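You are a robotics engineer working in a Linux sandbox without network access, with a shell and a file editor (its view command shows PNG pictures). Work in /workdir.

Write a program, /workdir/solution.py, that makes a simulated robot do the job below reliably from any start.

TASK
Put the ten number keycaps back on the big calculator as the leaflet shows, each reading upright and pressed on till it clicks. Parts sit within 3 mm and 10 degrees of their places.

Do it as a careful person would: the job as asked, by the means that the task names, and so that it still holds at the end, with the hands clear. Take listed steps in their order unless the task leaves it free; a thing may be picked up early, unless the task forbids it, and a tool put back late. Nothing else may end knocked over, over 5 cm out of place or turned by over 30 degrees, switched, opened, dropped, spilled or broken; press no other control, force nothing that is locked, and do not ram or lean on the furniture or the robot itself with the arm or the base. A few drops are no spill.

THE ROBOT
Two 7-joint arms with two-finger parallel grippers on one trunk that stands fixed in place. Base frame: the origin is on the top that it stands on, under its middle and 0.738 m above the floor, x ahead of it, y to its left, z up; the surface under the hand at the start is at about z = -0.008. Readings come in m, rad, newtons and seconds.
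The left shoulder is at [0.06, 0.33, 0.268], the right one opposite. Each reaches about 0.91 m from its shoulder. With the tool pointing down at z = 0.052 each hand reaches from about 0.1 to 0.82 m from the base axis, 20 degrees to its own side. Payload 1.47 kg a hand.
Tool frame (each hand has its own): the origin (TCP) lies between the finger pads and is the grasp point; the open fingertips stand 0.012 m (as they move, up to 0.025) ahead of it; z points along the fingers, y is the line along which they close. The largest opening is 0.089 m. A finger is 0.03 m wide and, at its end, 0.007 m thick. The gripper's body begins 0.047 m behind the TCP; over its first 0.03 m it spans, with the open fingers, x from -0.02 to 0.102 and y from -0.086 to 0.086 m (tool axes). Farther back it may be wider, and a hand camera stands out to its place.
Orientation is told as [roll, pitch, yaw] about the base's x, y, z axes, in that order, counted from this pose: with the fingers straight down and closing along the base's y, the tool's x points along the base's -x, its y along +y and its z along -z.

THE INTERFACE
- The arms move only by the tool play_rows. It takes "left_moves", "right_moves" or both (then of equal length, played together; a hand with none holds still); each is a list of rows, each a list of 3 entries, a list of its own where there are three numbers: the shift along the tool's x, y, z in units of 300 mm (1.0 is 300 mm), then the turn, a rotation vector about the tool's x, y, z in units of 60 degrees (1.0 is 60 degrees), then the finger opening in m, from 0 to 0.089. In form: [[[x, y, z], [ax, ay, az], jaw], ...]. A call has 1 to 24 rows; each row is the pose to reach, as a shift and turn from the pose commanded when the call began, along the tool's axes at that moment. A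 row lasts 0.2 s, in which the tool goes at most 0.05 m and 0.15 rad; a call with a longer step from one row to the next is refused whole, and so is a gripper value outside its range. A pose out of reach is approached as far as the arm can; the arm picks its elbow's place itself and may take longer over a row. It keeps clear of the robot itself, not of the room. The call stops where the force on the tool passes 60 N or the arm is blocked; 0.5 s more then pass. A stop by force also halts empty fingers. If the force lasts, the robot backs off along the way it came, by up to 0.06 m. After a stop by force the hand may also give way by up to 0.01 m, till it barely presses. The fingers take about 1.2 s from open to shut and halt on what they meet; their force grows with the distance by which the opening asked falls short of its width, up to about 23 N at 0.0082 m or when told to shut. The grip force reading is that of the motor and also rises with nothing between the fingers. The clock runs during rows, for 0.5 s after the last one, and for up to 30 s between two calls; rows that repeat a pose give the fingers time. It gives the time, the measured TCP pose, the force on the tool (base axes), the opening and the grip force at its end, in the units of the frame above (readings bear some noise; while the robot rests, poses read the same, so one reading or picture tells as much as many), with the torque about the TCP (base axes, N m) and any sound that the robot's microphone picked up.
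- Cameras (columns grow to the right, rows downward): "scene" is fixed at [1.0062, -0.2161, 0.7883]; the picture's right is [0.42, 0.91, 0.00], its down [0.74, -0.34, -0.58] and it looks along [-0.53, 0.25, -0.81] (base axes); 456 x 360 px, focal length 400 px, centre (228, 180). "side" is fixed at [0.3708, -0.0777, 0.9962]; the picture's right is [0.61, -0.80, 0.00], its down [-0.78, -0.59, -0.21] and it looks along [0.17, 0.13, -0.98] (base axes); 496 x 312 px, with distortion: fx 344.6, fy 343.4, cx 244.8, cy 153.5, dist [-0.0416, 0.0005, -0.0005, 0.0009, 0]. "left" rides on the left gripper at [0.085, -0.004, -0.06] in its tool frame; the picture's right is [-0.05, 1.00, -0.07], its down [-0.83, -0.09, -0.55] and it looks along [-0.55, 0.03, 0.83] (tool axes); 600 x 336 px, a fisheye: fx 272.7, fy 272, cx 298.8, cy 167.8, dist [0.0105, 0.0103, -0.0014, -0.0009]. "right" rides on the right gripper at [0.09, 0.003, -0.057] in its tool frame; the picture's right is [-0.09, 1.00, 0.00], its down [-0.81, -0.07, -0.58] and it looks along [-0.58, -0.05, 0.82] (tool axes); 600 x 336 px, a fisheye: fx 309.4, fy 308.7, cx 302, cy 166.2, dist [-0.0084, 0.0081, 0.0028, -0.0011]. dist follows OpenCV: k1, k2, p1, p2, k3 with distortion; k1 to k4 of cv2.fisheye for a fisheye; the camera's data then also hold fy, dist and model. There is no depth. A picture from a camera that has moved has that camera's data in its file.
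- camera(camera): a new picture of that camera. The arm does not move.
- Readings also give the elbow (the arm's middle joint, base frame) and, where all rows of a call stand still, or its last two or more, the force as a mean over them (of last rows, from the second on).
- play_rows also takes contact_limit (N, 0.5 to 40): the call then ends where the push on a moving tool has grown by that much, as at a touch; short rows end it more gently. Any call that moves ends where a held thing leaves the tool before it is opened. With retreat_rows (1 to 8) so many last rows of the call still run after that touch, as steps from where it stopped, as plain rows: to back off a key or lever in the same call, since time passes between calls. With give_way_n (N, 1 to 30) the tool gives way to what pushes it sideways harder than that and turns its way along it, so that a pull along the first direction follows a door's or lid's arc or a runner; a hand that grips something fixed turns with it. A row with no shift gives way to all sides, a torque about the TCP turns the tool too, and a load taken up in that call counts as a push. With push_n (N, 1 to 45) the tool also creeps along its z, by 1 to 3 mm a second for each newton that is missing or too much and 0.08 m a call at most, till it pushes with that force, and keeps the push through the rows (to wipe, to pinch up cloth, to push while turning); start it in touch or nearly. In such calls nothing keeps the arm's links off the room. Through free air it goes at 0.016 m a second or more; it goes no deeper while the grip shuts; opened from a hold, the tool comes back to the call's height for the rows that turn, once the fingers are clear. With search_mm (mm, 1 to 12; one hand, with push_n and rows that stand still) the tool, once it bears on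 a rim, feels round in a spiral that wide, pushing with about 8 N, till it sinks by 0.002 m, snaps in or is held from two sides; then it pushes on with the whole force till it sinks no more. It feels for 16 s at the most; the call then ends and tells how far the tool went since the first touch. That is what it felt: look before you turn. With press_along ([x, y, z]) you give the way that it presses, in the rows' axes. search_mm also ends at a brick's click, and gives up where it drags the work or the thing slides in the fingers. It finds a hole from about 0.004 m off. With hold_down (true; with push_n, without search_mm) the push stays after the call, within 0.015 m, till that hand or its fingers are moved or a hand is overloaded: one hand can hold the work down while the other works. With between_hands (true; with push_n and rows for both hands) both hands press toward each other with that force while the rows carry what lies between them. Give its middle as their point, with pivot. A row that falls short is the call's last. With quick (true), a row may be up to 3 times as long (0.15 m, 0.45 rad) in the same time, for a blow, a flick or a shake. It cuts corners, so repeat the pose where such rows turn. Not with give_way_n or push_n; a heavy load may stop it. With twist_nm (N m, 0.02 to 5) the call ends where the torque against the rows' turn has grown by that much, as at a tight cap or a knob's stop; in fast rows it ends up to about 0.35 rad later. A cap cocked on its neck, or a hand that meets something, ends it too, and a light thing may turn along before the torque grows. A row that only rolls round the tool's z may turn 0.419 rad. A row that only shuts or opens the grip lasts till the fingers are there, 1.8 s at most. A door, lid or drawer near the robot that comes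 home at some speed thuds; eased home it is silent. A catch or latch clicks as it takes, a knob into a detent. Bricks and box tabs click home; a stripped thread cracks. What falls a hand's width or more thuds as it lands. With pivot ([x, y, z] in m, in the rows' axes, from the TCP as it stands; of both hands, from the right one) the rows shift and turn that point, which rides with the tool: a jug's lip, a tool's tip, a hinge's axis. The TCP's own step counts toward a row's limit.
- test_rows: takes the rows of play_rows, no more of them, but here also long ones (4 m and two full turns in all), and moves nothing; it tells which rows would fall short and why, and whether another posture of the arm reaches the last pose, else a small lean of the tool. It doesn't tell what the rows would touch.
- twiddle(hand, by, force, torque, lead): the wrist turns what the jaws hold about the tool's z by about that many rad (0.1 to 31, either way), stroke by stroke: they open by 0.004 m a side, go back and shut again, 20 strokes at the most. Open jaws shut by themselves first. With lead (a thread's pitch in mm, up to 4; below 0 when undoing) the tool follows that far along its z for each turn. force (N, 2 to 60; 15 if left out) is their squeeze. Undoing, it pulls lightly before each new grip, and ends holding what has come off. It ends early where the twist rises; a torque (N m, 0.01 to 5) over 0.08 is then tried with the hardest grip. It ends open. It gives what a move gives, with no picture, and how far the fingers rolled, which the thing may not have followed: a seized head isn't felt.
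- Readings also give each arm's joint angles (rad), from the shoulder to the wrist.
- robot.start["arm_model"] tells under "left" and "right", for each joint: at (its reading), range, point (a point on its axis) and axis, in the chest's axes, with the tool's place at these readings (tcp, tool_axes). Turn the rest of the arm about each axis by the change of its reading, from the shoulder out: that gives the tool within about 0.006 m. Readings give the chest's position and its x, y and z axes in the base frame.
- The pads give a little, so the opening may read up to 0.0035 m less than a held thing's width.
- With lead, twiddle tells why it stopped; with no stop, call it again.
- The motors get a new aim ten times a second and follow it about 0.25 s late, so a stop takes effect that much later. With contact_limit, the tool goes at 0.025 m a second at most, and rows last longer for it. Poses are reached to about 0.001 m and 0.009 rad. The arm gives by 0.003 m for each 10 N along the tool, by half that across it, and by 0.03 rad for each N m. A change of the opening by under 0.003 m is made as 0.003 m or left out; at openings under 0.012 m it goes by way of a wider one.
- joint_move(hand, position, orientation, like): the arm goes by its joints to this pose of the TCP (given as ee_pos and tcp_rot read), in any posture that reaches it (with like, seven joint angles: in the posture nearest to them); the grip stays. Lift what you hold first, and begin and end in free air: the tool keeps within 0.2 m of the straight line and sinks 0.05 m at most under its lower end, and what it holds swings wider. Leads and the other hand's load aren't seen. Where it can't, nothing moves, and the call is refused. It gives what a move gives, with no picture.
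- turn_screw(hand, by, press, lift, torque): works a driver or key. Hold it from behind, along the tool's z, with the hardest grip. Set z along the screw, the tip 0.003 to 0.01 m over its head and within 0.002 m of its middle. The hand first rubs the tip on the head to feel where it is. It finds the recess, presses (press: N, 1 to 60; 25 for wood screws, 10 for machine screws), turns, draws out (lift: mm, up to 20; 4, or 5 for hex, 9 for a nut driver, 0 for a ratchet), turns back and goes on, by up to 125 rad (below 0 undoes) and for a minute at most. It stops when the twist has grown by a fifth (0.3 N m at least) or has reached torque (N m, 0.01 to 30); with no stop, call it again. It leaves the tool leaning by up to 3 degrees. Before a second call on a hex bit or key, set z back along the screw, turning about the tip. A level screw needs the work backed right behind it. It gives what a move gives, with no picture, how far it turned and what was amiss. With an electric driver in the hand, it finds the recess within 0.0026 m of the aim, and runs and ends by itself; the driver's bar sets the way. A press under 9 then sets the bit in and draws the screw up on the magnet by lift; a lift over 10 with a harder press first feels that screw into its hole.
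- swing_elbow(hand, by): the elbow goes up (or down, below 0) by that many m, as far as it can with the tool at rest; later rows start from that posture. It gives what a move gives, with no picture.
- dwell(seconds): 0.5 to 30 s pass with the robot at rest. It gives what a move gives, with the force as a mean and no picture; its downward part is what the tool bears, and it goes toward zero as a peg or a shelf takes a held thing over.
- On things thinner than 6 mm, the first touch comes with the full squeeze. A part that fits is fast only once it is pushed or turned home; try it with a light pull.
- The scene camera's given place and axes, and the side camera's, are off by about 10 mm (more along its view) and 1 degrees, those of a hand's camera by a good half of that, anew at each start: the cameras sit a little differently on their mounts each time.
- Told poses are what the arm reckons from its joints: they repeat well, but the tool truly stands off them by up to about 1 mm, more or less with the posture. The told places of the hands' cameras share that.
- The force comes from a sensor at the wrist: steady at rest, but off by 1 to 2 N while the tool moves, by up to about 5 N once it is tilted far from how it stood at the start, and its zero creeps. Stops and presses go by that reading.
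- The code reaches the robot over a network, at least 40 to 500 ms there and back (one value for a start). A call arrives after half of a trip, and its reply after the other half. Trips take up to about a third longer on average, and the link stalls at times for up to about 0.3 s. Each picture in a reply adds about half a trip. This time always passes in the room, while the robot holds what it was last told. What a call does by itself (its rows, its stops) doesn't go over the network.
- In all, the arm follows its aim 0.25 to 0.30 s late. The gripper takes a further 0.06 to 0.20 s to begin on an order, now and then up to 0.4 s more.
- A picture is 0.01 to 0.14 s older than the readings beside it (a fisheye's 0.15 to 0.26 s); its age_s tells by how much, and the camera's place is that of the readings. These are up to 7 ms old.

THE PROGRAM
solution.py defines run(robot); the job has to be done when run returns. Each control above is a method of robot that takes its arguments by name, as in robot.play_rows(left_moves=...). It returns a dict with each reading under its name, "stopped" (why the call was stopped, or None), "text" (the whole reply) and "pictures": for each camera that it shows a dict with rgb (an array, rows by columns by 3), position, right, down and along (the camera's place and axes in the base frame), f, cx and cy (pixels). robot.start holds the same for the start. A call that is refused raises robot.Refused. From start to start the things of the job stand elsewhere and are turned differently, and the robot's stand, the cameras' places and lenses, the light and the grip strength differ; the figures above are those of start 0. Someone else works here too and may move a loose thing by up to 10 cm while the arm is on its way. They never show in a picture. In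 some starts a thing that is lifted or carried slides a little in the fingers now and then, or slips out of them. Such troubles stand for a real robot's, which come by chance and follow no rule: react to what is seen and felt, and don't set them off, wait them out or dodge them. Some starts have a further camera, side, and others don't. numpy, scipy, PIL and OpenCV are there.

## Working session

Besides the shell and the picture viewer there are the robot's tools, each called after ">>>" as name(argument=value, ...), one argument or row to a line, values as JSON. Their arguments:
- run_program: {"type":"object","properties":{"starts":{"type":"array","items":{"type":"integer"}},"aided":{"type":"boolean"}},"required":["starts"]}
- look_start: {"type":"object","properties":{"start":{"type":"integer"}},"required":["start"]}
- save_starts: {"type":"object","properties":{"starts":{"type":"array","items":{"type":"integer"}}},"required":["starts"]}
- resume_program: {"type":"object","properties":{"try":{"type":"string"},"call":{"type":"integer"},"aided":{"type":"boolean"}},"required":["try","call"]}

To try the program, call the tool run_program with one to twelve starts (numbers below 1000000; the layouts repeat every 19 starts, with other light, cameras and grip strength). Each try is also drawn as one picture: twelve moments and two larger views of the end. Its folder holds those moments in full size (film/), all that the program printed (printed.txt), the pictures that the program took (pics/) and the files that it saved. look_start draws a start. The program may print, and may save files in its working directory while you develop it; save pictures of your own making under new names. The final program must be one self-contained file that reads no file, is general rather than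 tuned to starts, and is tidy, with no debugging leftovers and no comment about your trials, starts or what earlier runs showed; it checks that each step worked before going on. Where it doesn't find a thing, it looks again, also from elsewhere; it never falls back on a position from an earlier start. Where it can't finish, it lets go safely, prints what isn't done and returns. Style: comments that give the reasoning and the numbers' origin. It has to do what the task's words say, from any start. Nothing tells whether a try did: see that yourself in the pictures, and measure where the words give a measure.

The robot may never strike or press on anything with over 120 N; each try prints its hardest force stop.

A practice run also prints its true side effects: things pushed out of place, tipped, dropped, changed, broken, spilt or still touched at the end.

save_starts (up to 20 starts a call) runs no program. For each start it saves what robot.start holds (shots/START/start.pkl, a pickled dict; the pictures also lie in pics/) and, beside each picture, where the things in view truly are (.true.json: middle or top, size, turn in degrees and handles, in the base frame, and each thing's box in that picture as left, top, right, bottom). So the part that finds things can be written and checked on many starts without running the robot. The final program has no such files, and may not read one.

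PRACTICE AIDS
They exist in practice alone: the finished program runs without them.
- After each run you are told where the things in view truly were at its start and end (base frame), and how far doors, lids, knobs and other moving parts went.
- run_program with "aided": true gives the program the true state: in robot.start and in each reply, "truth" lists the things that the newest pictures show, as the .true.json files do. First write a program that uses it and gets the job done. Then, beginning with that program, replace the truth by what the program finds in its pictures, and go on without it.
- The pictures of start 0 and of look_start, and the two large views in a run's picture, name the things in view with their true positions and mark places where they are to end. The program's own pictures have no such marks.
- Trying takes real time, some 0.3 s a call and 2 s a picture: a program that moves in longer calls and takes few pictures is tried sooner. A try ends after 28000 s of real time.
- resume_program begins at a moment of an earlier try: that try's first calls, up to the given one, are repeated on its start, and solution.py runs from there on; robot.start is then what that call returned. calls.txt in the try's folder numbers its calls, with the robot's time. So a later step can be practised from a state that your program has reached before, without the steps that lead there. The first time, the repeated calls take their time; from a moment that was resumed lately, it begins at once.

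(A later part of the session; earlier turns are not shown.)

```bash
cd /workdir && ls && wc -l src/*.py && cat tr.sh && cat ed.py
```

```text
all.py
base.py
build.sh
cal.pkl
collect.py
dev.py
digits.pkl
ed.py
geo.py
ins.py
moves.py
pics
probe_noise.py
runs
sheet.py
shots
show.py
solution.py
src
src_v1
start0
t1.py
t10.py
t11.py
t12.py
t13.py
t14.py
t2.py
t3.py
t4.py
t5.py
t6.py
t7.py
t8.py
t9.py
tr.sh
truth.py
v
x15.npy
  266 src/a_head.py
  207 src/b_arm.py
  115 src/c_edges.py
   80 src/d_keypad.py
  139 src/e_caps.py
  192 src/f_desk.py
   96 src/g_hands.py
  160 src/h_plan.py
  410 src/i_job.py
  108 src/z_log.py
 1773 total
#!/bin/sh
# compact trace: tr.sh RUN [from] [to] 
awk -v a=${2:-0} -v b=${3:-99999} '{n=substr($0,2,4)+0; if(n>=a&&n<=b)print}' runs/$1/trace.txt | sed -E 's/ +/ /g; s/\[ /[/g; s/ \]/]/g; s/(pick|put_on_stem) .*-> /\1 -> /' | cut -c1-200
def sub(f,a,b,n=1):
    import glob; f=glob.glob(f'/workdir/src/{f}_*.py')[0]
    s=open(f).read(); assert s.count(a)>=1,(f,a)
    assert n==0 or s.count(a)==n,(f,a,s.count(a)); open(f,'w').write(s.replace(a,b))
def cut(f,a,b,new):
    import glob; f=glob.glob(f'/workdir/src/{f}_*.py')[0]
    s=open(f).read(); i=s.index(a); j=s.index(b,i) if b else len(s); open(f,'w').write(s[:i]+new+s[j:])
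```

```bash
cd /workdir && cat src/a_head.py src/b_arm.py
```

```text
"""Put the ten number keycaps back on the calculator.

The hand cameras map the desk and are calibrated on the calculator's own keys.  Each cap's
digit and pose come from fitting its shape to close views.  In the leaflet's order each cap is
then taken, slid onto its stem, let go, and pressed with the shut fingertips until it clicks.
Caps that lie awkwardly are first moved or turned over.  Lengths are in m, poses are 4 x 4.
"""
import itertools
from collections import Counter, namedtuple

import cv2
import numpy as np
from scipy import ndimage
from scipy.optimize import least_squares
from scipy.spatial import ConvexHull
from scipy.spatial.transform import Rotation

# The leaflet's steps, in its order: digit -> (column, row), counted from the 5 to the right
# and toward the display.
PLACES = {9: (1, 1), 8: (0, 1), 7: (-1, 1), 6: (1, 0), 5: (0, 0), 4: (-1, 0),
          3: (1, -1), 2: (0, -1), 1: (-1, -1), 0: (-1, -2)}
FIXED_KEYS = [(c, r) for c in (-2, 2) for r in (1, 0, -1, -2)] + [(0, -2), (1, -2)]

# Part sizes, measured by camera and touch, for a calculator 171 mm wide.  Calculator and caps
# share one scale factor, which is found at run time from the spacing of the stems.
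KEY_PITCH = np.array([0.02877, 0.02774])
PLATE_TOP, STEM_TOP, KEY_TOP = 0.0206, 0.0275, 0.0342       # above the table
STEM_HALF = 0.0032
# From the stem of the 5: the case, and the black plate under the keys.
BODY_X, BODY_FRONT, DISPLAY_FRONT, BODY_BACK = 0.0855, -0.0777, 0.056, 0.1283
PLATE_LOW, PLATE_HIGH = np.array([-0.0767, -0.0711, 0.0205]), np.array([0.0767, 0.0434, PLATE_TOP])
CAP_HALF = np.array([0.01032, 0.0098, 0.0067])
SKIRT = 0.008               # the cap's sides are upright this far up, then they taper
SOCKET_DEPTH = 0.006        # from touching the stem to sitting loosely on it
CLICK_TRAVEL = 0.0012       # and from there to home
TRAY_RIM, TRAY_FLOOR = 0.046, 0.014                         # heights per length of the tray
RIM_HALF = 0.0025
LEAFLET_WIDTH, LEAFLET_HEIGHT, LEAFLET_SLOPE = 0.42, 0.324, np.radians(55)

POLE = np.zeros(2)                                          # the mast between the two arms
RANDOM = np.random.default_rng(0)
UP = np.array([0.0, 0.0, 1.0])
FINGERS_DOWN = np.diag([-1.0, 1.0, -1.0])                   # the tool's axes at zero angles


class Failed(Exception):
    """A step did not work; the text says which."""


# ---------------------------------------------------------------- geometry

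def turn(axis, angle):
    return Rotation.from_euler(axis, angle).as_matrix()


def pose(rotation=np.eye(3), position=(0, 0, 0)):
    T = np.eye(4)
    T[:3, :3], T[:3, 3] = rotation, position
    return T


def shifted(T, by):
    return pose(T[:3, :3], T[:3, 3] + by)


def nudged(T, step):
    """T after a shift (step[:3]) and a turn (step[3:]) in its own axes."""
    return T @ pose(Rotation.from_rotvec(step[3:]).as_matrix(), step[:3])


def difference(T, to):
    """The step for which nudged(T, step) equals `to`."""
    D = np.linalg.inv(T) @ to
    return np.r_[D[:3, 3], Rotation.from_matrix(D[:3, :3]).as_rotvec()]


def apply(T, points):
    return np.asarray(points, float) @ T[:3, :3].T + T[:3, 3]


def between(start, goal, step):
    """Poses on the straight way to the goal, at most `step` and 0.13 rad (one row) apart."""
    whole = difference(start, goal)
    n = int(max(np.linalg.norm(whole[:3]) / step, np.linalg.norm(whole[3:]) / 0.13)) + 1
    return [nudged(start, whole * k / n) for k in range(1, n + 1)]


def raised(T, height):
    return shifted(T, UP * max(0, height - T[2, 3]))


def level(x, y, z, yaw):
    return pose(turn("z", yaw), (x, y, z))


def yaw_of(T):
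    return np.arctan2(T[1, 0], T[0, 0])


def unit(v):
    return v / np.linalg.norm(v, axis=-1, keepdims=True)


def wrapped(angle):
    return (angle + np.pi) % (2 * np.pi) - np.pi


def grid(*axes):
    return np.stack(np.meshgrid(*axes, indexing="ij"), -1).reshape(-1, len(axes)).astype(float)


def pointing_down(yaw, pitch=0.0):
    """Tool axes with level jaws; a positive pitch raises the camera's side of the hand."""
    return turn("z", yaw) @ turn("y", pitch) @ FINGERS_DOWN


def box(frame, low, high, is_round=False):
    """An obstacle, square or a cylinder: (base-to-box transform, half sizes, is_round)."""
    low, high = np.array(low, float), np.array(high, float)
    return np.linalg.inv(frame @ pose(position=(low + high) / 2)), (high - low) / 2, is_round


def clearance(points, boxes, enough=0.06):
    """Least distance of each set of points (..., n, 3) from the boxes, negative inside."""
    least = np.full(np.shape(points)[:-2], enough)
    flat = np.reshape(points, (-1, 3)).T
    middle, extent = (flat.max(1) + flat.min(1)) / 2, np.ptp(flat, axis=1) / 2
    for inverse, half, is_round in boxes:
        R = inverse[:3, :3]
        if (np.abs(apply(inverse, middle)) - np.abs(R) @ extent - half).max() < enough:
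            x, y, z = np.abs(R @ flat + inverse[:3, 3:])
            level = np.hypot(x, y) - half[0] if is_round else np.maximum(x - half[0], y - half[1])
            outside = np.maximum(level, z - half[2]).reshape(np.shape(points)[:-1])
            least = np.minimum(least, outside.min(-1))
    return least


def placed(poses, points):
    """The points as they lie at each of the poses."""
    poses = np.asarray(poses)
    return points @ poses[:, :3, :3].transpose(0, 2, 1) + poses[:, None, :3, 3]


def tip_ahead(opening):
    """How far the fingertips stand ahead of the TCP (measured by touching the table)."""
    return np.interp(opening, [0, 0.018, 0.03, 0.04, 0.06, 0.089],
                     [0.0239, 0.025, 0.0247, 0.0238, 0.0207, 0.0119])


def finger_points(opening, side):
    """Outline of one finger in tool axes.  It is 30 mm wide and 7 mm thick at its end, and
    steps out 8 mm above that."""
    across, inner, tip = np.linspace(-0.015, 0.015, 7), opening / 2, tip_ahead(opening)
    profile = [(0, 0), (0.0035, 0), (0.007, 0), (0.012, 0.008), (0.017, 0.02), (0, 0.06),
               (0.024, 0.06)]
    return np.array([(x, side * (inner + out), tip - up) for x in across for out, up in profile])


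# The gripper's body and the camera on its boom, in tool axes, with a few mm to spare.
BODY_POINTS = np.vstack([grid([-0.024, 0.024], np.linspace(-0.08, 0.08, 7), [-0.042]),
                         grid([0.07, 0.107], [-0.02, 0, 0.02], [-0.043, -0.08]),
                         grid([-0.07, 0.045], [-0.06, 0, 0.06], [-0.095, -0.16, -0.26])])


def hand_points(opening):
    return np.vstack([finger_points(opening, 1), finger_points(opening, -1), BODY_POINTS])


# ---------------------------------------------------------------- pictures

class View:
    """A picture with its camera.  A hand's views follow that hand's calibration."""

    numbers = itertools.count()

    def __init__(self, picture, arm=None):
        self.lens, self.arm, self.number = picture, arm, next(View.numbers)
        self.rgb = np.asarray(picture["rgb"], np.float32)
        # Square roots give edges in shade their due.  The least of red, green and blue tells
        # pale things from the coloured table and trays.
        smooth = cv2.GaussianBlur(self.rgb, (0, 0), 0.6)
        self.tones = np.sqrt(np.dstack([smooth, smooth.min(2)]) + 16)
        axes = np.array([picture["right"], picture["down"], picture["along"]]).T
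        self.told = pose(Rotation.from_matrix(axes).as_matrix(), picture["position"])
        self.valid = np.ones(self.rgb.shape[:2], np.float32)
        if arm:
            self.tool = arm.tool
            for side in (1, -1):
                self.valid[self.outline(apply(self.tool, finger_points(arm.opening, side)))] = 0

    @property
    def camera(self):
        return nudged(self.told, self.arm.camera_error) if self.arm else self.told

    def project(self, points):
        camera, lens = self.camera, self.lens
        x, y, z = np.moveaxis((np.asarray(points) - camera[:3, 3]) @ camera[:3, :3], -1, 0)
        k = lens.get("dist", np.zeros(5))
        if lens.get("model") == "fisheye":
            r = np.hypot(x, y) + 1e-12
            t = np.arctan2(r, z)
            gain = t * np.polyval([k[3], k[2], k[1], k[0], 1], np.minimum(t * t, 2.0)) / r
            u, v = x * gain, y * gain
        else:
            x, y = np.clip(np.array([x, y]) / np.maximum(z, 1e-3), -1.5, 1.5)
            r2 = x * x + y * y
            gain = np.polyval([k[4], k[1], k[0], 1], r2)
            u = x * gain + 2 * k[2] * x * y + k[3] * (r2 + 2 * x * x)
            v = y * gain + k[2] * (r2 + 2 * y * y) + 2 * k[3] * x * y
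        return np.stack([lens["cx"] + lens["f"] * u,
                         lens["cy"] + lens.get("fy", lens["f"]) * v], -1)

    def outline(self, points):
        """Mask of the pixels that a convex body through these points covers."""
        mask = np.zeros(self.rgb.shape[:2], np.uint8)
        cv2.fillConvexPoly(mask, cv2.convexHull(np.int32(self.project(points).round())), 1)
        return mask > 0

    def hidden_by(self, boxes):
        """Mask of the pixels that the boxes cover.  A fisheye bends long edges, so each box
        is drawn in short pieces."""
        mask = np.zeros(self.rgb.shape[:2], bool)
        for inverse, half, _ in boxes:
            pieces = np.ceil(half / 0.03)
            piece = block(-half / pieces, half / pieces)
            for index in grid(*map(np.arange, pieces)):
                corners = apply(np.linalg.inv(inverse), piece + half * ((2 * index + 1) / pieces - 1))
                if ((corners - self.told[:3, 3]) @ self.told[:3, 2]).min() > 0.01:
                    mask |= self.outline(corners)
        return mask

    def sample(self, points):
        """Colours at a 2-D array of points, and whether the picture shows each of them."""
        pixels = self.project(points)
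        return read(self.rgb, pixels), read(self.valid, pixels, cv2.BORDER_CONSTANT) > 0.99


def read(image, pixels, border=cv2.BORDER_REPLICATE):
    return cv2.remap(image, np.float32(pixels), None, cv2.INTER_LINEAR, borderMode=border)


def plane(frame, xs, ys, z=0.0):
    """Points of a plane of the frame, indexed [y, x]."""
    x, y = np.meshgrid(xs, ys)
    return apply(frame, np.stack([x, y, np.full_like(x, z)], -1))


def steps(half, step):
    n = int(round(half / step))
    return np.arange(-n, n + 1) * step


def disc(diameter):
    return cv2.getStructuringElement(cv2.MORPH_ELLIPSE, (diameter, diameter))


def peak(scores):
    """The highest score and its (x, y) from the map's middle, to a fraction of a cell."""
    y, x = np.unravel_index(np.argmax(scores), scores.shape)
    at = np.array([x, y], float)
    if 0 < x < scores.shape[1] - 1 and 0 < y < scores.shape[0] - 1:
        for k, (a, b, c) in enumerate((scores[y, x - 1:x + 2], scores[y - 1:y + 2, x])):
            at[k] += (c - a) / (2 * (2 * b - a - c) + 1e-9)
    return scores[y, x], at - (np.array(scores.shape[::-1]) - 1) / 2


# ---------------------------------------------------------------- arms

class Link:
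    """The robot, with its newest readings and the sounds heard so far."""

    def __init__(self, robot):
        self.robot, self.readings, self.heard = robot, dict(robot.start), []

    def call(self, control, **arguments):
        reply = getattr(self.robot, control)(**arguments)
        self.readings.update(reply)
        if reply.get("heard"):
            self.heard.append(str(reply["heard"]))
        return reply


class Arm:
    """Kinematics and basic moves of one arm."""

    def __init__(self, link, side):
        self.link, self.side = link, side
        self.mirror = 1 if side == "left" else -1
        start = link.robot.start
        model = start["arm_model"][side]
        chest = pose(np.array(start["chest axes"]).T, start["chest position"])
        self.zero, self.limits = np.array(model["at"]), np.array(model["range"])
        # The elbow is straight at 0.4 rad, and the robot won't stretch it quite that far.
        self.limits[3, 0] = 0.72
        self.pivots = apply(chest, model["point"])
        self.axes = unit(np.array(model["axis"]) @ chest[:3, :3].T)
        self.zero_tool = chest @ pose(np.array(model["tool_axes"]).T, model["tcp"])
        self.shoulder = self.pivots[0]
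        self.aim, self.jaw = self.tool, self.opening        # what it was last told
        self.table = None                                   # the table's height as it feels it
        self.camera_error = np.zeros(6)
        self.mount = np.linalg.inv(self.tool) @ View(start["pictures"][side]).told
        self.parked = False

    def reading(self, name):
        return np.array(self.link.readings[f"{self.side}_{name}"], float)

    @property
    def tool(self):
        return pose(turn("xyz", self.reading("tcp_rot")) @ FINGERS_DOWN, self.reading("ee_pos"))

    @property
    def opening(self):
        return float(self.reading("grip_width"))

    @property
    def joints(self):
        return self.reading("joint angles")

    @property
    def force(self):
        return self.reading("ft_force")

    def forward(self, q):
        """Tool poses, joint points and joint axes for rows of joint angles."""
        R, t = np.tile(np.eye(3), (len(q), 1, 1)), np.zeros((len(q), 3))
        points, axes = [], []
        for j in range(7):
            points.append(R @ self.pivots[j] + t)
            axes.append(R @ self.axes[j])
            R = R @ Rotation.from_rotvec(np.outer(q[:, j] - self.zero[j], self.axes[j])).as_matrix()
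            t = points[-1] - R @ self.pivots[j]
        T = np.tile(np.eye(4), (len(q), 1, 1))
        T[:, :3, :3], T[:, :3, 3] = R, t
        return T @ self.zero_tool, np.stack(points, 1), np.stack(axes, 1)

    def solve(self, poses, q):
        """Joint angles for the poses by damped least squares from q, and each one's cost:
        infinite if it misses; high near a joint's end, stretched out, reaching across, or
        near the robot's own columns."""
        poses, q = np.asarray(poses), np.array(q, float)
        for _ in range(25):
            T, points, axes = self.forward(q)
            twist = poses[:, :3, :3] @ T[:, :3, :3].transpose(0, 2, 1)
            # A radian counts as much as 0.2 m, about the length of the hand.
            miss = np.c_[poses[:, :3, 3] - T[:, :3, 3],
                         0.2 * Rotation.from_matrix(twist).as_rotvec()]
            J = np.concatenate([np.cross(axes, T[:, None, :3, 3] - points), 0.2 * axes], 2)
            normal = J.transpose(0, 2, 1) @ J + 1e-4 * np.eye(6)
            step = (J @ np.linalg.solve(normal, miss[..., None]))[..., 0]
            q += step / np.maximum(1, np.abs(step).max(1, keepdims=True) / 0.4)
            q[:, :6] = np.clip(q[:, :6], self.limits[:6, 0] + 0.04, self.limits[:6, 1] - 0.04)
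        q[:, 6] = wrapped(q[:, 6])
        room = np.minimum(q - self.limits[:, 0], self.limits[:, 1] - q)
        cost = (4 * np.maximum(0, [0.7, 0.7, 0.7, 0.4, 0.7, 0.7, 0.7] - room) ** 2).sum(1)
        cost += np.maximum(0, 1.4 - q[:, 3]) + 10 * np.maximum(0, -self.mirror * T[:, 1, 3] - 0.05)
        cost += 100 * np.maximum(0, 0.03 - self.room_to_columns(T, points))
        cost[(np.linalg.norm(miss, axis=1) > 0.001) | (room[:, 6] < 0.1)] = np.inf
        return q, cost

    @staticmethod
    def limb_points(points):
        """Points along the middle of the forearm and the wrist, from the joints' points."""
        forearm = [points[:, 3] + f * (points[:, 5] - points[:, 3]) for f in np.linspace(0, 1, 7)]
        return np.stack(forearm + [points[:, 6]], 1)

    def room_on_way(self, start, goal, boxes):
        """Least gap to the boxes while all joints turn evenly from one posture to another."""
        T, points, _ = self.forward(np.linspace(start, goal, 60))
        # Forearm and wrist are about 0.1 m thick.
        return min(clearance(placed(T, hand_points(self.opening)), boxes).min(),
                   clearance(self.limb_points(points), boxes, 0.11).min() - 0.05)

    def room_to_columns(self, T, points):
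        """Rough gap between the arm and the middle pole or the two shoulder columns."""
        hand = np.concatenate([placed(T, BODY_POINTS), placed(T, np.zeros((1, 3)))], 1)[..., :2]
        limbs = self.limb_points(points)[..., :2]
        own, other = self.shoulder[:2], self.shoulder[:2] * [1, -1]

        def gap(parts, column):
            return np.linalg.norm(parts - column, axis=2).min(1)

        return np.min([gap(limbs, POLE) - 0.09, gap(limbs, other) - 0.17, gap(hand, POLE) - 0.035,
                       gap(hand, other) - 0.11, gap(hand, own) - 0.055], axis=0)

    def postures(self, poses):
        """For each pose the best posture and its cost, with the elbow upright or leaning."""
        poses = np.asarray(poses)
        out = poses[:, :3, 3] - 0.2 * poses[:, :3, 2] - self.shoulder
        facing = -self.mirror * np.arctan2(out[:, 1], out[:, 0])
        kinds = np.array([[0, 0.2, 0, 2.0, 0, 0.9, 0], [-0.7, 0.4, 0.9, 2.0, 0, 0.9, 0],
                          [0.7, 0.4, -0.9, 2.0, 0, 0.9, 0]])
        seeds = np.tile(kinds, (len(poses), 1))
        seeds[:, 0] += np.repeat(facing, len(kinds))
        goals = np.repeat(poses, len(kinds), 0)
        T, _, axes = self.forward(seeds)
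        seeds[:, 6] = np.arctan2((np.cross(T[:, :3, 0], goals[:, :3, 0]) * axes[:, 6]).sum(1),
                                 (T[:, :3, 0] * goals[:, :3, 0]).sum(1))
        q, cost = self.solve(goals, seeds)
        cost = cost.reshape(-1, len(kinds)) + [0, 0.4, 0.4]
        return q[cost.argmin(1) + np.arange(0, len(q), len(kinds))], cost.min(1)

    def jump(self, T, q):
        """Go to a pose by the joints.  False if the robot finds no way there."""
        angles = Rotation.from_matrix(T[:3, :3] @ FINGERS_DOWN).as_euler("xyz")
        try:
            self.link.call("joint_move", hand=self.side, position=T[:3, 3].tolist(),
                           orientation=angles.tolist(), like=list(map(float, q)))
        except self.link.robot.Refused:
            return False
        self.parked = False
        self.aim = T if self.is_at(T) else self.tool
        return self.is_at(T)

    def is_at(self, T):
        off = difference(self.tool, T)
        return np.linalg.norm(off[:3]) < 0.004 and np.linalg.norm(off[3:]) < 0.04

    def play(self, poses, **options):
        """One row for each pose.  True if nothing stopped the arm."""
        moves = [difference(self.aim, T) for T in poses]
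        rows = [[(m[:3] / 0.3).tolist(), (m[3:] / (np.pi / 3)).tolist(), float(self.jaw)]
                for m in moves]
        reply = self.link.call("play_rows", **{f"{self.side}_moves": rows}, **options)
        arrived = not reply["stopped"] and "out of reach" not in reply["text"]
        self.aim = poses[-1] if arrived else self.tool
        return arrived

    def follow(self, path, step=0.04, **options):
        """Move through the poses in straight rows.  True if nothing stopped the arm."""
        fine = [self.aim]
        for goal in path:
            fine += between(fine[-1], goal, step)
        # Twenty rows turn by less than half a turn, so their rotation vectors don't wrap.
        for k in range(1, len(fine), 20):
            if not self.play(fine[k:k + 20], **options):
                return False
            # Rows count from the robot's own aim, about which the readings scatter by half a
            # millimetre.  Heeding each in part keeps track of it and averages that out.
            self.aim = nudged(self.aim, 0.4 * difference(self.aim, self.tool))
        return True

    def shift(self, by, **options):
        return self.follow([shifted(self.aim, by)], **options)

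    def touch(self, by, force=3.0):
        """Creep along `by` until the push has grown by `force`.  True if it met something."""
        self.shift(by, step=0.0015, contact_limit=force)
        return "force" in str(self.link.readings["stopped"])

    def push_down(self, step, limit, rest, done):
        """Push harder step by step until done() or the force is `limit` over that at `rest`,
        then ease off.  A millimetre adds about 2.2 N.  The arm also bends sideways under load,
        which jams a cap, so the aim gives way to side forces by 0.3 mm a newton."""
        for _ in range(int(limit / 1500 / step) + 2):
            force = self.force - rest
            if done() or force[2] > limit:
                break
            down = min(step, 0.001 + (limit - force[2]) / 2200)
            if not self.play([shifted(self.aim, np.r_[0.0003 * force[:2], -down])] * 3):
                break
        self.play([pose(self.aim[:3, :3], self.tool[:3, 3] + 0.001 * UP)] * 2)

    def set_jaw(self, opening):
        self.jaw = opening
        self.play([self.aim] * 3)

    def look(self):
        # A fisheye picture is up to 0.26 s old, so the arm has to have been still that long.
        self.link.call("dwell", seconds=0.5)
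        return View(self.link.robot.camera(camera=self.side)["pictures"][self.side], self)
```

```bash
cd /workdir && cat src/c_edges.py src/d_keypad.py src/e_caps.py
```

```text
# ---------------------------------------------------------------- fitting shapes to pictures

def block(low, high):
    return grid(*zip(low, high))


def edges_of(corners, spacing, shade=1):
    """Marks along a convex body's edges.  Each holds its point, the edge's direction, the
    normals of its two faces, and the shade: 1 if the body is paler than its ground, else -1."""
    hull, marks = ConvexHull(corners), []
    for face, others in enumerate(hull.neighbors):
        for k, other in enumerate(others):
            first, second = hull.equations[[face, other], :3]
            if face < other and first @ second < 0.999:
                a, b = corners[np.delete(hull.simplices[face], k)]
                n = max(1, round(np.linalg.norm(b - a) / spacing))
                marks += [[a + (b - a) * (i + 0.7) / (n + 0.4), unit(b - a), first, second,
                           [shade] * 3] for i in range(n)]
    return np.array(marks)


def seen_edges(view, marks, poses):
    """For each pose and mark: its pixel, the outward normal there, whether it shows, and the
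    shade to expect inside (0 at a crease, where either face may be the paler one)."""
    poses = np.asarray(poses)
    points, along, first, second, shade = marks.transpose(1, 0, 2)
    toward_eye = placed(np.linalg.inv(poses), view.camera[None, :3, 3]) - points
    front = [(toward_eye * normal).sum(-1) > 0 for normal in (first, second)]
    on_outline = front[0] != front[1]
    crease = front[0] & front[1] & ((first * second).sum(-1) < 0.7)
    pixels, ahead, outside = (view.project(placed(poses, points + 0.001 * offset))
                              for offset in (0, along, first + second))
    normals = unit((ahead - pixels)[..., ::-1] * [1, -1])
    normals *= np.where(((outside - pixels) * normals).sum(-1, keepdims=True) < 0, -1, 1)
    shows = (on_outline | crease) & (read(view.valid, pixels, cv2.BORDER_CONSTANT) > 0.99)
    return pixels, normals, shows, on_outline * shade[:, 0]


def edge_strength(view, pixels, normals, shade, width=0.8):
    """Colour contrast across an edge.  It counts little if the wrong side is the paler one."""
    change = read(view.tones, pixels - width * normals) - read(view.tones, pixels + width * normals)
    return np.linalg.norm(change, axis=-1) * np.where(shade * change[..., 3] < 0, 0.25, 1)


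def edge_support(views, marks, poses, width=1.0):
    """For each pose, roughly the share of its visible edges that the pictures bear out."""
    total = count = 0
    for view in views:
        pixels, normals, shows, shade = seen_edges(view, marks, poses)
        strength = edge_strength(view, pixels, normals, shade, width)
        sideways = edge_strength(view, pixels, normals[..., ::-1] * [1, -1], 0, width)
        strength = np.maximum(0, strength - sideways)
        weight = shows * np.where(shade == 0, 0.5, 1)
        total += (weight * strength / (strength + 1.5)).sum(1)
        count += weight.sum(1)
    return total / (count + 1e-9)


def narrow(views, marks, poses, spread, stages, boxes=()):
    """Random search for the best supported poses outside the boxes.  In each stage (tries,
    size, keep), every pose takes the best of so many steps of size * spread; the best go on."""
    for tries, size, keep in stages:
        step = RANDOM.normal(0, size * spread, (len(poses) * tries, 6))
        step[::tries] = 0
        moves = np.tile(np.eye(4), (len(step), 1, 1))
        moves[:, :3, 3], moves[:, :3, :3] = step[:, :3], Rotation.from_rotvec(step[:, 3:]).as_matrix()
        poses = np.repeat(poses, tries, 0) @ moves
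        support = edge_support(views, marks, poses, 0.6 + size / 2)
        support += 50 * clearance(placed(poses, 0.8 * marks[::2, 0]), boxes, 0.0)
        best = support.reshape(-1, tries).argmax(1) + np.arange(0, len(poses), tries)
        poses = poses[best[np.argsort(-support[best])[:keep]]]
    return poses


def find_edges(view, marks, T, reach, hidden_by=()):
    """Search `reach` pixels to both sides of each mark.  Returns the marks' points, and the
    pixel, normal and weight of the edge found for each."""
    pixels, normals, shows, shade = (a[0] for a in seen_edges(view, marks, [T]))
    points = apply(T, marks[:, 0])
    rays = unit(view.camera[:3, 3] - points)[:, None] * np.arange(0.004, 0.07, 0.004)[:, None]
    shows &= clearance(points[:, None] + rays, hidden_by, 0.002) > 0.001
    offsets = steps(reach, 0.25)
    strength = edge_strength(view, pixels[:, None] + offsets[:, None] * normals[:, None],
                             normals[:, None], shade[:, None])
    strength = ndimage.gaussian_filter1d(strength, 2, axis=1, mode="nearest")
    is_peak = strength == ndimage.maximum_filter1d(strength, 3, axis=1, mode="constant", cval=99)
    best = (is_peak * strength * np.exp(-(offsets / reach) ** 2)).argmax(1)
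    height = (is_peak * strength)[np.arange(len(best)), best]
    found = marks[:, 0], pixels + offsets[best, None] * normals, normals, height / (height + 1.5)
    return [a[shows] for a in found]


def fit_edges(views, marks, place, x, spread, reaches, hidden_by=()):
    """Adjust the numbers x, known to about `spread`, until the marks at pose place(x) lie on
    the pictures' edges.  Returns x and the share of marks that end within a pixel of one."""
    first, spread = np.array(x, float), np.array(spread)

    def offsets(x):
        T = place(x)
        return np.concatenate([((view.project(apply(T, points)) - pixels) * normals).sum(1)
                               for view, (points, pixels, normals, _) in zip(views, found)])

    def misses(x):
        # The logarithm keeps edges of other things from pulling on the fit.
        off = offsets(x) / tolerance
        return np.r_[weights * np.sign(off) * np.sqrt(np.log1p(off * off)), (x - first) / spread]

    for reach in reaches:
        found = [find_edges(view, marks, place(x), reach, hidden_by) for view in views]
        weights, tolerance = np.concatenate([f[3] for f in found]), reach / 4
        x = least_squares(misses, x, x_scale=spread, max_nfev=8).x
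    on_edge = (np.abs(offsets(x)) < 1) & (weights > 0.25)
    return x, on_edge.sum() / max(len(on_edge), 12)


# ---------------------------------------------------------------- the calculator

def key_centre(column, row):
    return np.r_[KEY_PITCH * [column, row], 0]


def scaled(T, scale):
    return T @ np.diag([scale, scale, scale, 1])


def keypad_features(colours, step):
    """Brightness and redness of a view from above, without anything broader than a key."""
    red, green, blue = np.moveaxis(np.sqrt(colours), -1, 0)
    features = np.dstack([(red + green + blue) / 3, 1.5 * np.maximum(0, red - green)])
    return features - cv2.GaussianBlur(features, (0, 0), 0.014 / step)


def match_keypad(view, guess, reach, angles, step, scales=(1.0,), filled=()):
    """Best match of a drawing of the keypad near a guessed pose: (score, pose with scale)."""
    xs, ys = np.arange(-BODY_X, BODY_X, step), np.arange(BODY_FRONT, DISPLAY_FRONT, step)
    cream, black, grey, red = (200, 190, 170), (35, 35, 35), (110, 110, 110), (230, 110, 100)
    keys = dict.fromkeys(FIXED_KEYS, grey) | dict.fromkeys([(-2, 1), (-2, 0)], red)
    keys |= dict.fromkeys([(0, -2), (1, -2)] + [PLACES[digit] for digit in filled], cream)
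    patches = [((PLATE_LOW + PLATE_HIGH) / 2, (PLATE_HIGH - PLATE_LOW) / 2, black)]
    patches += [(key_centre(*key), [STEM_HALF] * 2, cream) for key in PLACES.values()]
    patches += [(key_centre(*key), CAP_HALF, colour) for key, colour in keys.items()]
    drawing = np.full((len(ys), len(xs), 3), cream, np.float32)
    for middle, half, colour in patches:
        x, y = (np.clip((half[k] - np.abs(a - middle[k])) / step + 0.5, 0, 1)
                for k, a in enumerate((xs, ys)))
        drawing += np.outer(y, x)[..., None] * (colour - drawing)
    drawing = keypad_features(drawing, step)
    n = int(reach / step)
    xs, ys = (a[0] + np.arange(-n, len(a) + n) * step for a in (xs, ys))
    matches = []
    for angle, scale in itertools.product(angles, scales):
        T = scaled(guess @ level(0, 0, 0, angle), scale)
        colours, shows = view.sample(plane(T, xs, ys, (PLATE_TOP + STEM_TOP) / 2))
        features = keypad_features(colours, step) * shows[..., None]
        # A floor under the picture's energy keeps blank parts from matching by chance.
        energy = cv2.matchTemplate(features ** 2 + 0.1, np.ones_like(drawing), cv2.TM_CCORR)
        score, at = peak(cv2.matchTemplate(features, drawing, cv2.TM_CCORR) / np.sqrt(energy))
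        matches.append((score / np.linalg.norm(drawing), T @ level(*at * step, 0, 0)))
    return max(matches, key=lambda match: match[0])


def keypad_marks(filled=()):
    """Edges of the black plate and of the bare stems."""
    stem = block([-STEM_HALF, -STEM_HALF, PLATE_TOP], [STEM_HALF, STEM_HALF, STEM_TOP])
    stems = np.vstack([edges_of(stem + key_centre(*key), 0.0026) for key in PLACES.values()])
    bare = np.repeat([digit not in filled for digit in PLACES], len(stems) // len(PLACES))
    # A stem's foot fades into the plate's shade, so only its top is used.
    return np.vstack([edges_of(block(PLATE_LOW, PLATE_HIGH), 0.005, -1),
                      stems[bare & (stems[:, 0, 2] > STEM_TOP - 1e-6)]])


def calibrate(arm, views, guess, height_spread):
    """Find how the arm's camera really sits, from views of the keypad from several sides.
    Returns the keypad's pose as this arm reckons it, its scale, and how well all fits."""
    def place(x):
        arm.camera_error = x[5:]
        return scaled(guess @ level(*x[:4]), 1 + x[4])

    def misses(x):
        points = apply(place(x), corners)
        return np.r_[np.ravel([view.project(points) for view in views] - matched) / 3, x / spread]

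    # The camera's told place is off by about 5 mm and 0.01 rad.
    x = np.zeros(11)
    spread = np.array([0.02, 0.02, height_spread, 0.1, 0.04] + [0.005] * 3 + [0.01] * 3)
    corners = block(PLATE_LOW, PLATE_HIGH)
    matches = [match_keypad(view, guess, 0.02, steps(0.09, 0.03), 0.003, 1 + steps(0.12, 0.03))[1]
               for view in views]
    matched = np.array([view.project(apply(T, corners)) for view, T in zip(views, matches)])
    x = least_squares(misses, x, x_scale=spread, loss="soft_l1").x
    x, share = fit_edges(views, keypad_marks(), place, x, spread, (7, 5, 4, 3, 2, 2))
    place(x)
    return guess @ level(*x[:4]), 1 + x[4], share


# ---------------------------------------------------------------- the caps

# A cap's axes: the origin in its middle, z through its top, y toward the head of its digit.
CAP_CORNERS = np.vstack([block(-CAP_HALF, [*CAP_HALF[:2], SKIRT - CAP_HALF[2]]),
                         grid([-0.00935, 0.00935], [-0.0065, 0.0093], [CAP_HALF[2]])])
CAP_MARKS, FEW_CAP_MARKS = edges_of(CAP_CORNERS, 0.003), edges_of(CAP_CORNERS, 0.007)

# The digits' strokes on the top, traced from close views, in tenths of a mm.
STROKES = ("0,64 17,55 25,33 25,7 17,-16 0,-24 -16,-16 -24,7 -24,33 -16,55 0,64",
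           "-15,57 4,63 4,-22 | -20,-22 24,-22",
           "-25,53 -10,64 8,63 20,50 19,30 0,3 -24,-22 25,-22",
           "-22,55 -5,65 12,62 21,47 15,30 -8,22 16,15 25,-3 16,-20 -4,-25 -26,-13",
           "14,-23 14,64 -27,4 28,4",
           "21,63 -15,63 -19,26 3,30 19,22 25,3 16,-18 -4,-25 -26,-14",
           "22,57 5,65 -13,57 -24,30 -23,2 -14,-18 3,-25 19,-16 25,4 18,23 0,27 -21,15"
           " | -27,-45 27,-45",
           "-25,63 24,63 7,35 -1,10 -4,-23",
           "-8,21 -24,5 -22,-15 0,-25 22,-17 25,2 12,18 -13,29 -21,47 -12,62 12,63 21,46 12,24",
           "-21,-17 -5,-25 13,-16 24,10 23,38 14,58 -3,65 -19,56 -25,36 -18,17 0,13 21,25"
           " | -27,-45 27,-45")
FACE_STEP, FACE_HALF = 0.0004, 0.0064
TOP_FACE = pose(position=(0, 0.0013, CAP_HALF[2]))
UNDERSIDE = pose(turn("x", np.pi), (0, 0, -CAP_HALF[2]))


def digit_drawing(strokes):
    size = len(steps(FACE_HALF, FACE_STEP))
    canvas = np.full((4 * size, 4 * size), 255, np.uint8)
    for stroke in strokes.split("|"):
        points = np.array([point.split(",") for point in stroke.split()], float)
        cv2.polylines(canvas, [np.int32(points - 1e4 * TOP_FACE[:2, 3] + 2 * size)], False, 0, 11)
    return cv2.resize(cv2.GaussianBlur(np.float32(canvas), (0, 0), 4), (size, size))


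def socket_drawing():
    inside = np.abs(steps(FACE_HALF, FACE_STEP)) < STEM_HALF
    return cv2.GaussianBlur(np.float32(~np.outer(inside, inside)), (0, 0), 1.5)


DIGITS, SOCKET = [digit_drawing(strokes) for strokes in STROKES], socket_drawing()


def match_face(view, face, drawings, reach):
    """For each drawing, its best match on a face's plane: (score, shift along the face)."""
    xs = steps(FACE_HALF + reach, FACE_STEP)
    grey = view.sample(plane(face, xs, xs))[0].mean(2)
    peaks = [peak(cv2.matchTemplate(grey, drawing, cv2.TM_CCOEFF_NORMED)) for drawing in drawings]
    return [(score, at * FACE_STEP) for score, at in peaks]


def read_face(views, face, drawings):
    """Each drawing's mean score over the views that show the face, and how well they show it."""
    total, weights = np.zeros(len(drawings)), 0
    for view in views:
        facing = unit(view.camera[:3, 3] - face[:3, 3]) @ unit(face[:3, 2])
        if facing > 0.25 and view.sample(plane(face, [-0.004, 0.004], [-0.005, 0.005]))[1].all():
            total += facing * np.array([m[0] for m in match_face(view, face, drawings, 0.0008)])
            weights += facing
    return total / max(weights, 1e-9), min(1, weights)


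class Cap:
    """A cap at a pose, judged against some views."""

    def __init__(self, T, scale, views):
        self.pose, self.scale, self.views = T, scale, views
        self.scores, top_seen = read_face(views, scaled(T, scale) @ TOP_FACE, DIGITS)
        socket, bottom_seen = read_face(views, scaled(T, scale) @ UNDERSIDE, [SOCKET])
        # The right digit scores about 0.95, a similar one up to 0.85, any other face 0.8.
        self.digit = int(self.scores.argmax()) if self.scores.max() > 0.83 else None
        self.support = edge_support(views, CAP_MARKS, [scaled(T, scale)])[0]
        self.merit = self.support + 0.5 * (top_seen * (self.scores.max() - 0.55)
                                           + bottom_seen * (socket[0] - 0.5))

    @property
    def centre(self):
        return self.pose[:3, 3]

    @property
    def is_upright(self):
        return self.pose[2, 2] > np.cos(0.12)

    def refined(self, spread, reaches=(4, 3, 2)):
        """Fitted to the views' edges; `spread` says how far it may shift and turn."""
        step, _ = fit_edges(self.views, CAP_MARKS, lambda x: scaled(nudged(self.pose, x), self.scale),
                            np.zeros(6), spread, reaches)
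        return Cap(nudged(self.pose, step), self.scale, self.views)


SLIDING = (0.002, 0.002, 1e-5, 1e-4, 1e-4, 0.1)
SHIFTING = (0.001, 0.001, 0.001, 1e-4, 1e-4, 1e-4)
SINKING = (0.001, 0.001, 0.003, 0.05, 0.05, 0.05)
FREE = (0.003, 0.003, 0.003, 0.2, 0.2, 0.2)


def find_face_up(view, guess, scale, reach, digits=range(10)):
    """The cap whose digit matches best in the plane of the guessed cap's top."""
    matches = []
    for angle in np.arange(0, 2 * np.pi, 0.14):
        T = scaled(guess @ level(0, 0, 0, angle), scale)
        matches += [(score, scaled(T @ level(*at, 0, 0), 1 / scale)) for score, at
                    in match_face(view, T @ TOP_FACE, [DIGITS[d] for d in digits], reach)]
    T = max(matches, key=lambda match: match[0])[1]
    # 0 and 8 look the same after half a turn about their middle, 2 mm behind the cap's.
    caps = [Cap(P, scale, [view]).refined(SLIDING) for P in (T, T @ level(0, 0.004, 0, np.pi))]
    return max(caps, key=lambda cap: cap.scores.max() + 0.4 * cap.support)


def find_held(view, grasp, digit, scale):
    """The grasp that the view's own hand really has on a cap, or None if that cap isn't seen
    upright in it.  The pads square it up, but it may have slid along them."""
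    view.valid[view.outline(apply(view.tool @ np.linalg.inv(grasp), CAP_CORNERS * 1.3))] = 1

    def place(x):
        return scaled(view.tool @ pose(position=[*x, 0]) @ np.linalg.inv(grasp), scale)

    _, at = match_face(view, place([0, 0]) @ TOP_FACE, [DIGITS[digit]], 0.007)[0]
    x, _ = fit_edges([view], CAP_MARKS, place, [at @ grasp[:2, 0], 0], [0.0003, 0.0002], (3, 2))
    scores = [score for score, _ in match_face(view, place(x) @ TOP_FACE, DIGITS, 0.0016)]
    # The fingers shade the digit, so it scores less than in the open.
    if np.argmax(scores) != digit or scores[digit] < 0.45:
        return None
    return grasp @ pose(position=[*-x, 0])


def find_any_pose(views, centre, scale, boxes):
    """The pose of a cap that lies anyhow near a point, and not inside the boxes."""
    turns = Rotation.from_quat(RANDOM.normal(size=(1500, 4))).as_matrix()
    spread = np.array([0.001] * 3 + [0.06] * 3)
    poses = narrow(views, FEW_CAP_MARKS, [scaled(pose(R, centre), scale) for R in turns], spread,
                   [(12, 4, 300), (25, 3, 100), (40, 2, 40), (50, 1.3, 12), (80, 0.8, 4)], boxes)
    # The cap is nearly a cube, so any of its faces may have been taken for the top.
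    cube = [pose(R) for R in Rotation.create_group("O").as_matrix()]
    poses = narrow(views, FEW_CAP_MARKS, (poses[:, None] @ cube).reshape(-1, 4, 4), spread,
                   [(40, 1.5, 50), (40, 1, 30), (50, 0.6, 20)], boxes)
    caps = [Cap(T, scale, views).refined(FREE) for T in scaled(poses, 1 / scale)]
    return max(caps, key=lambda cap: cap.merit)
```

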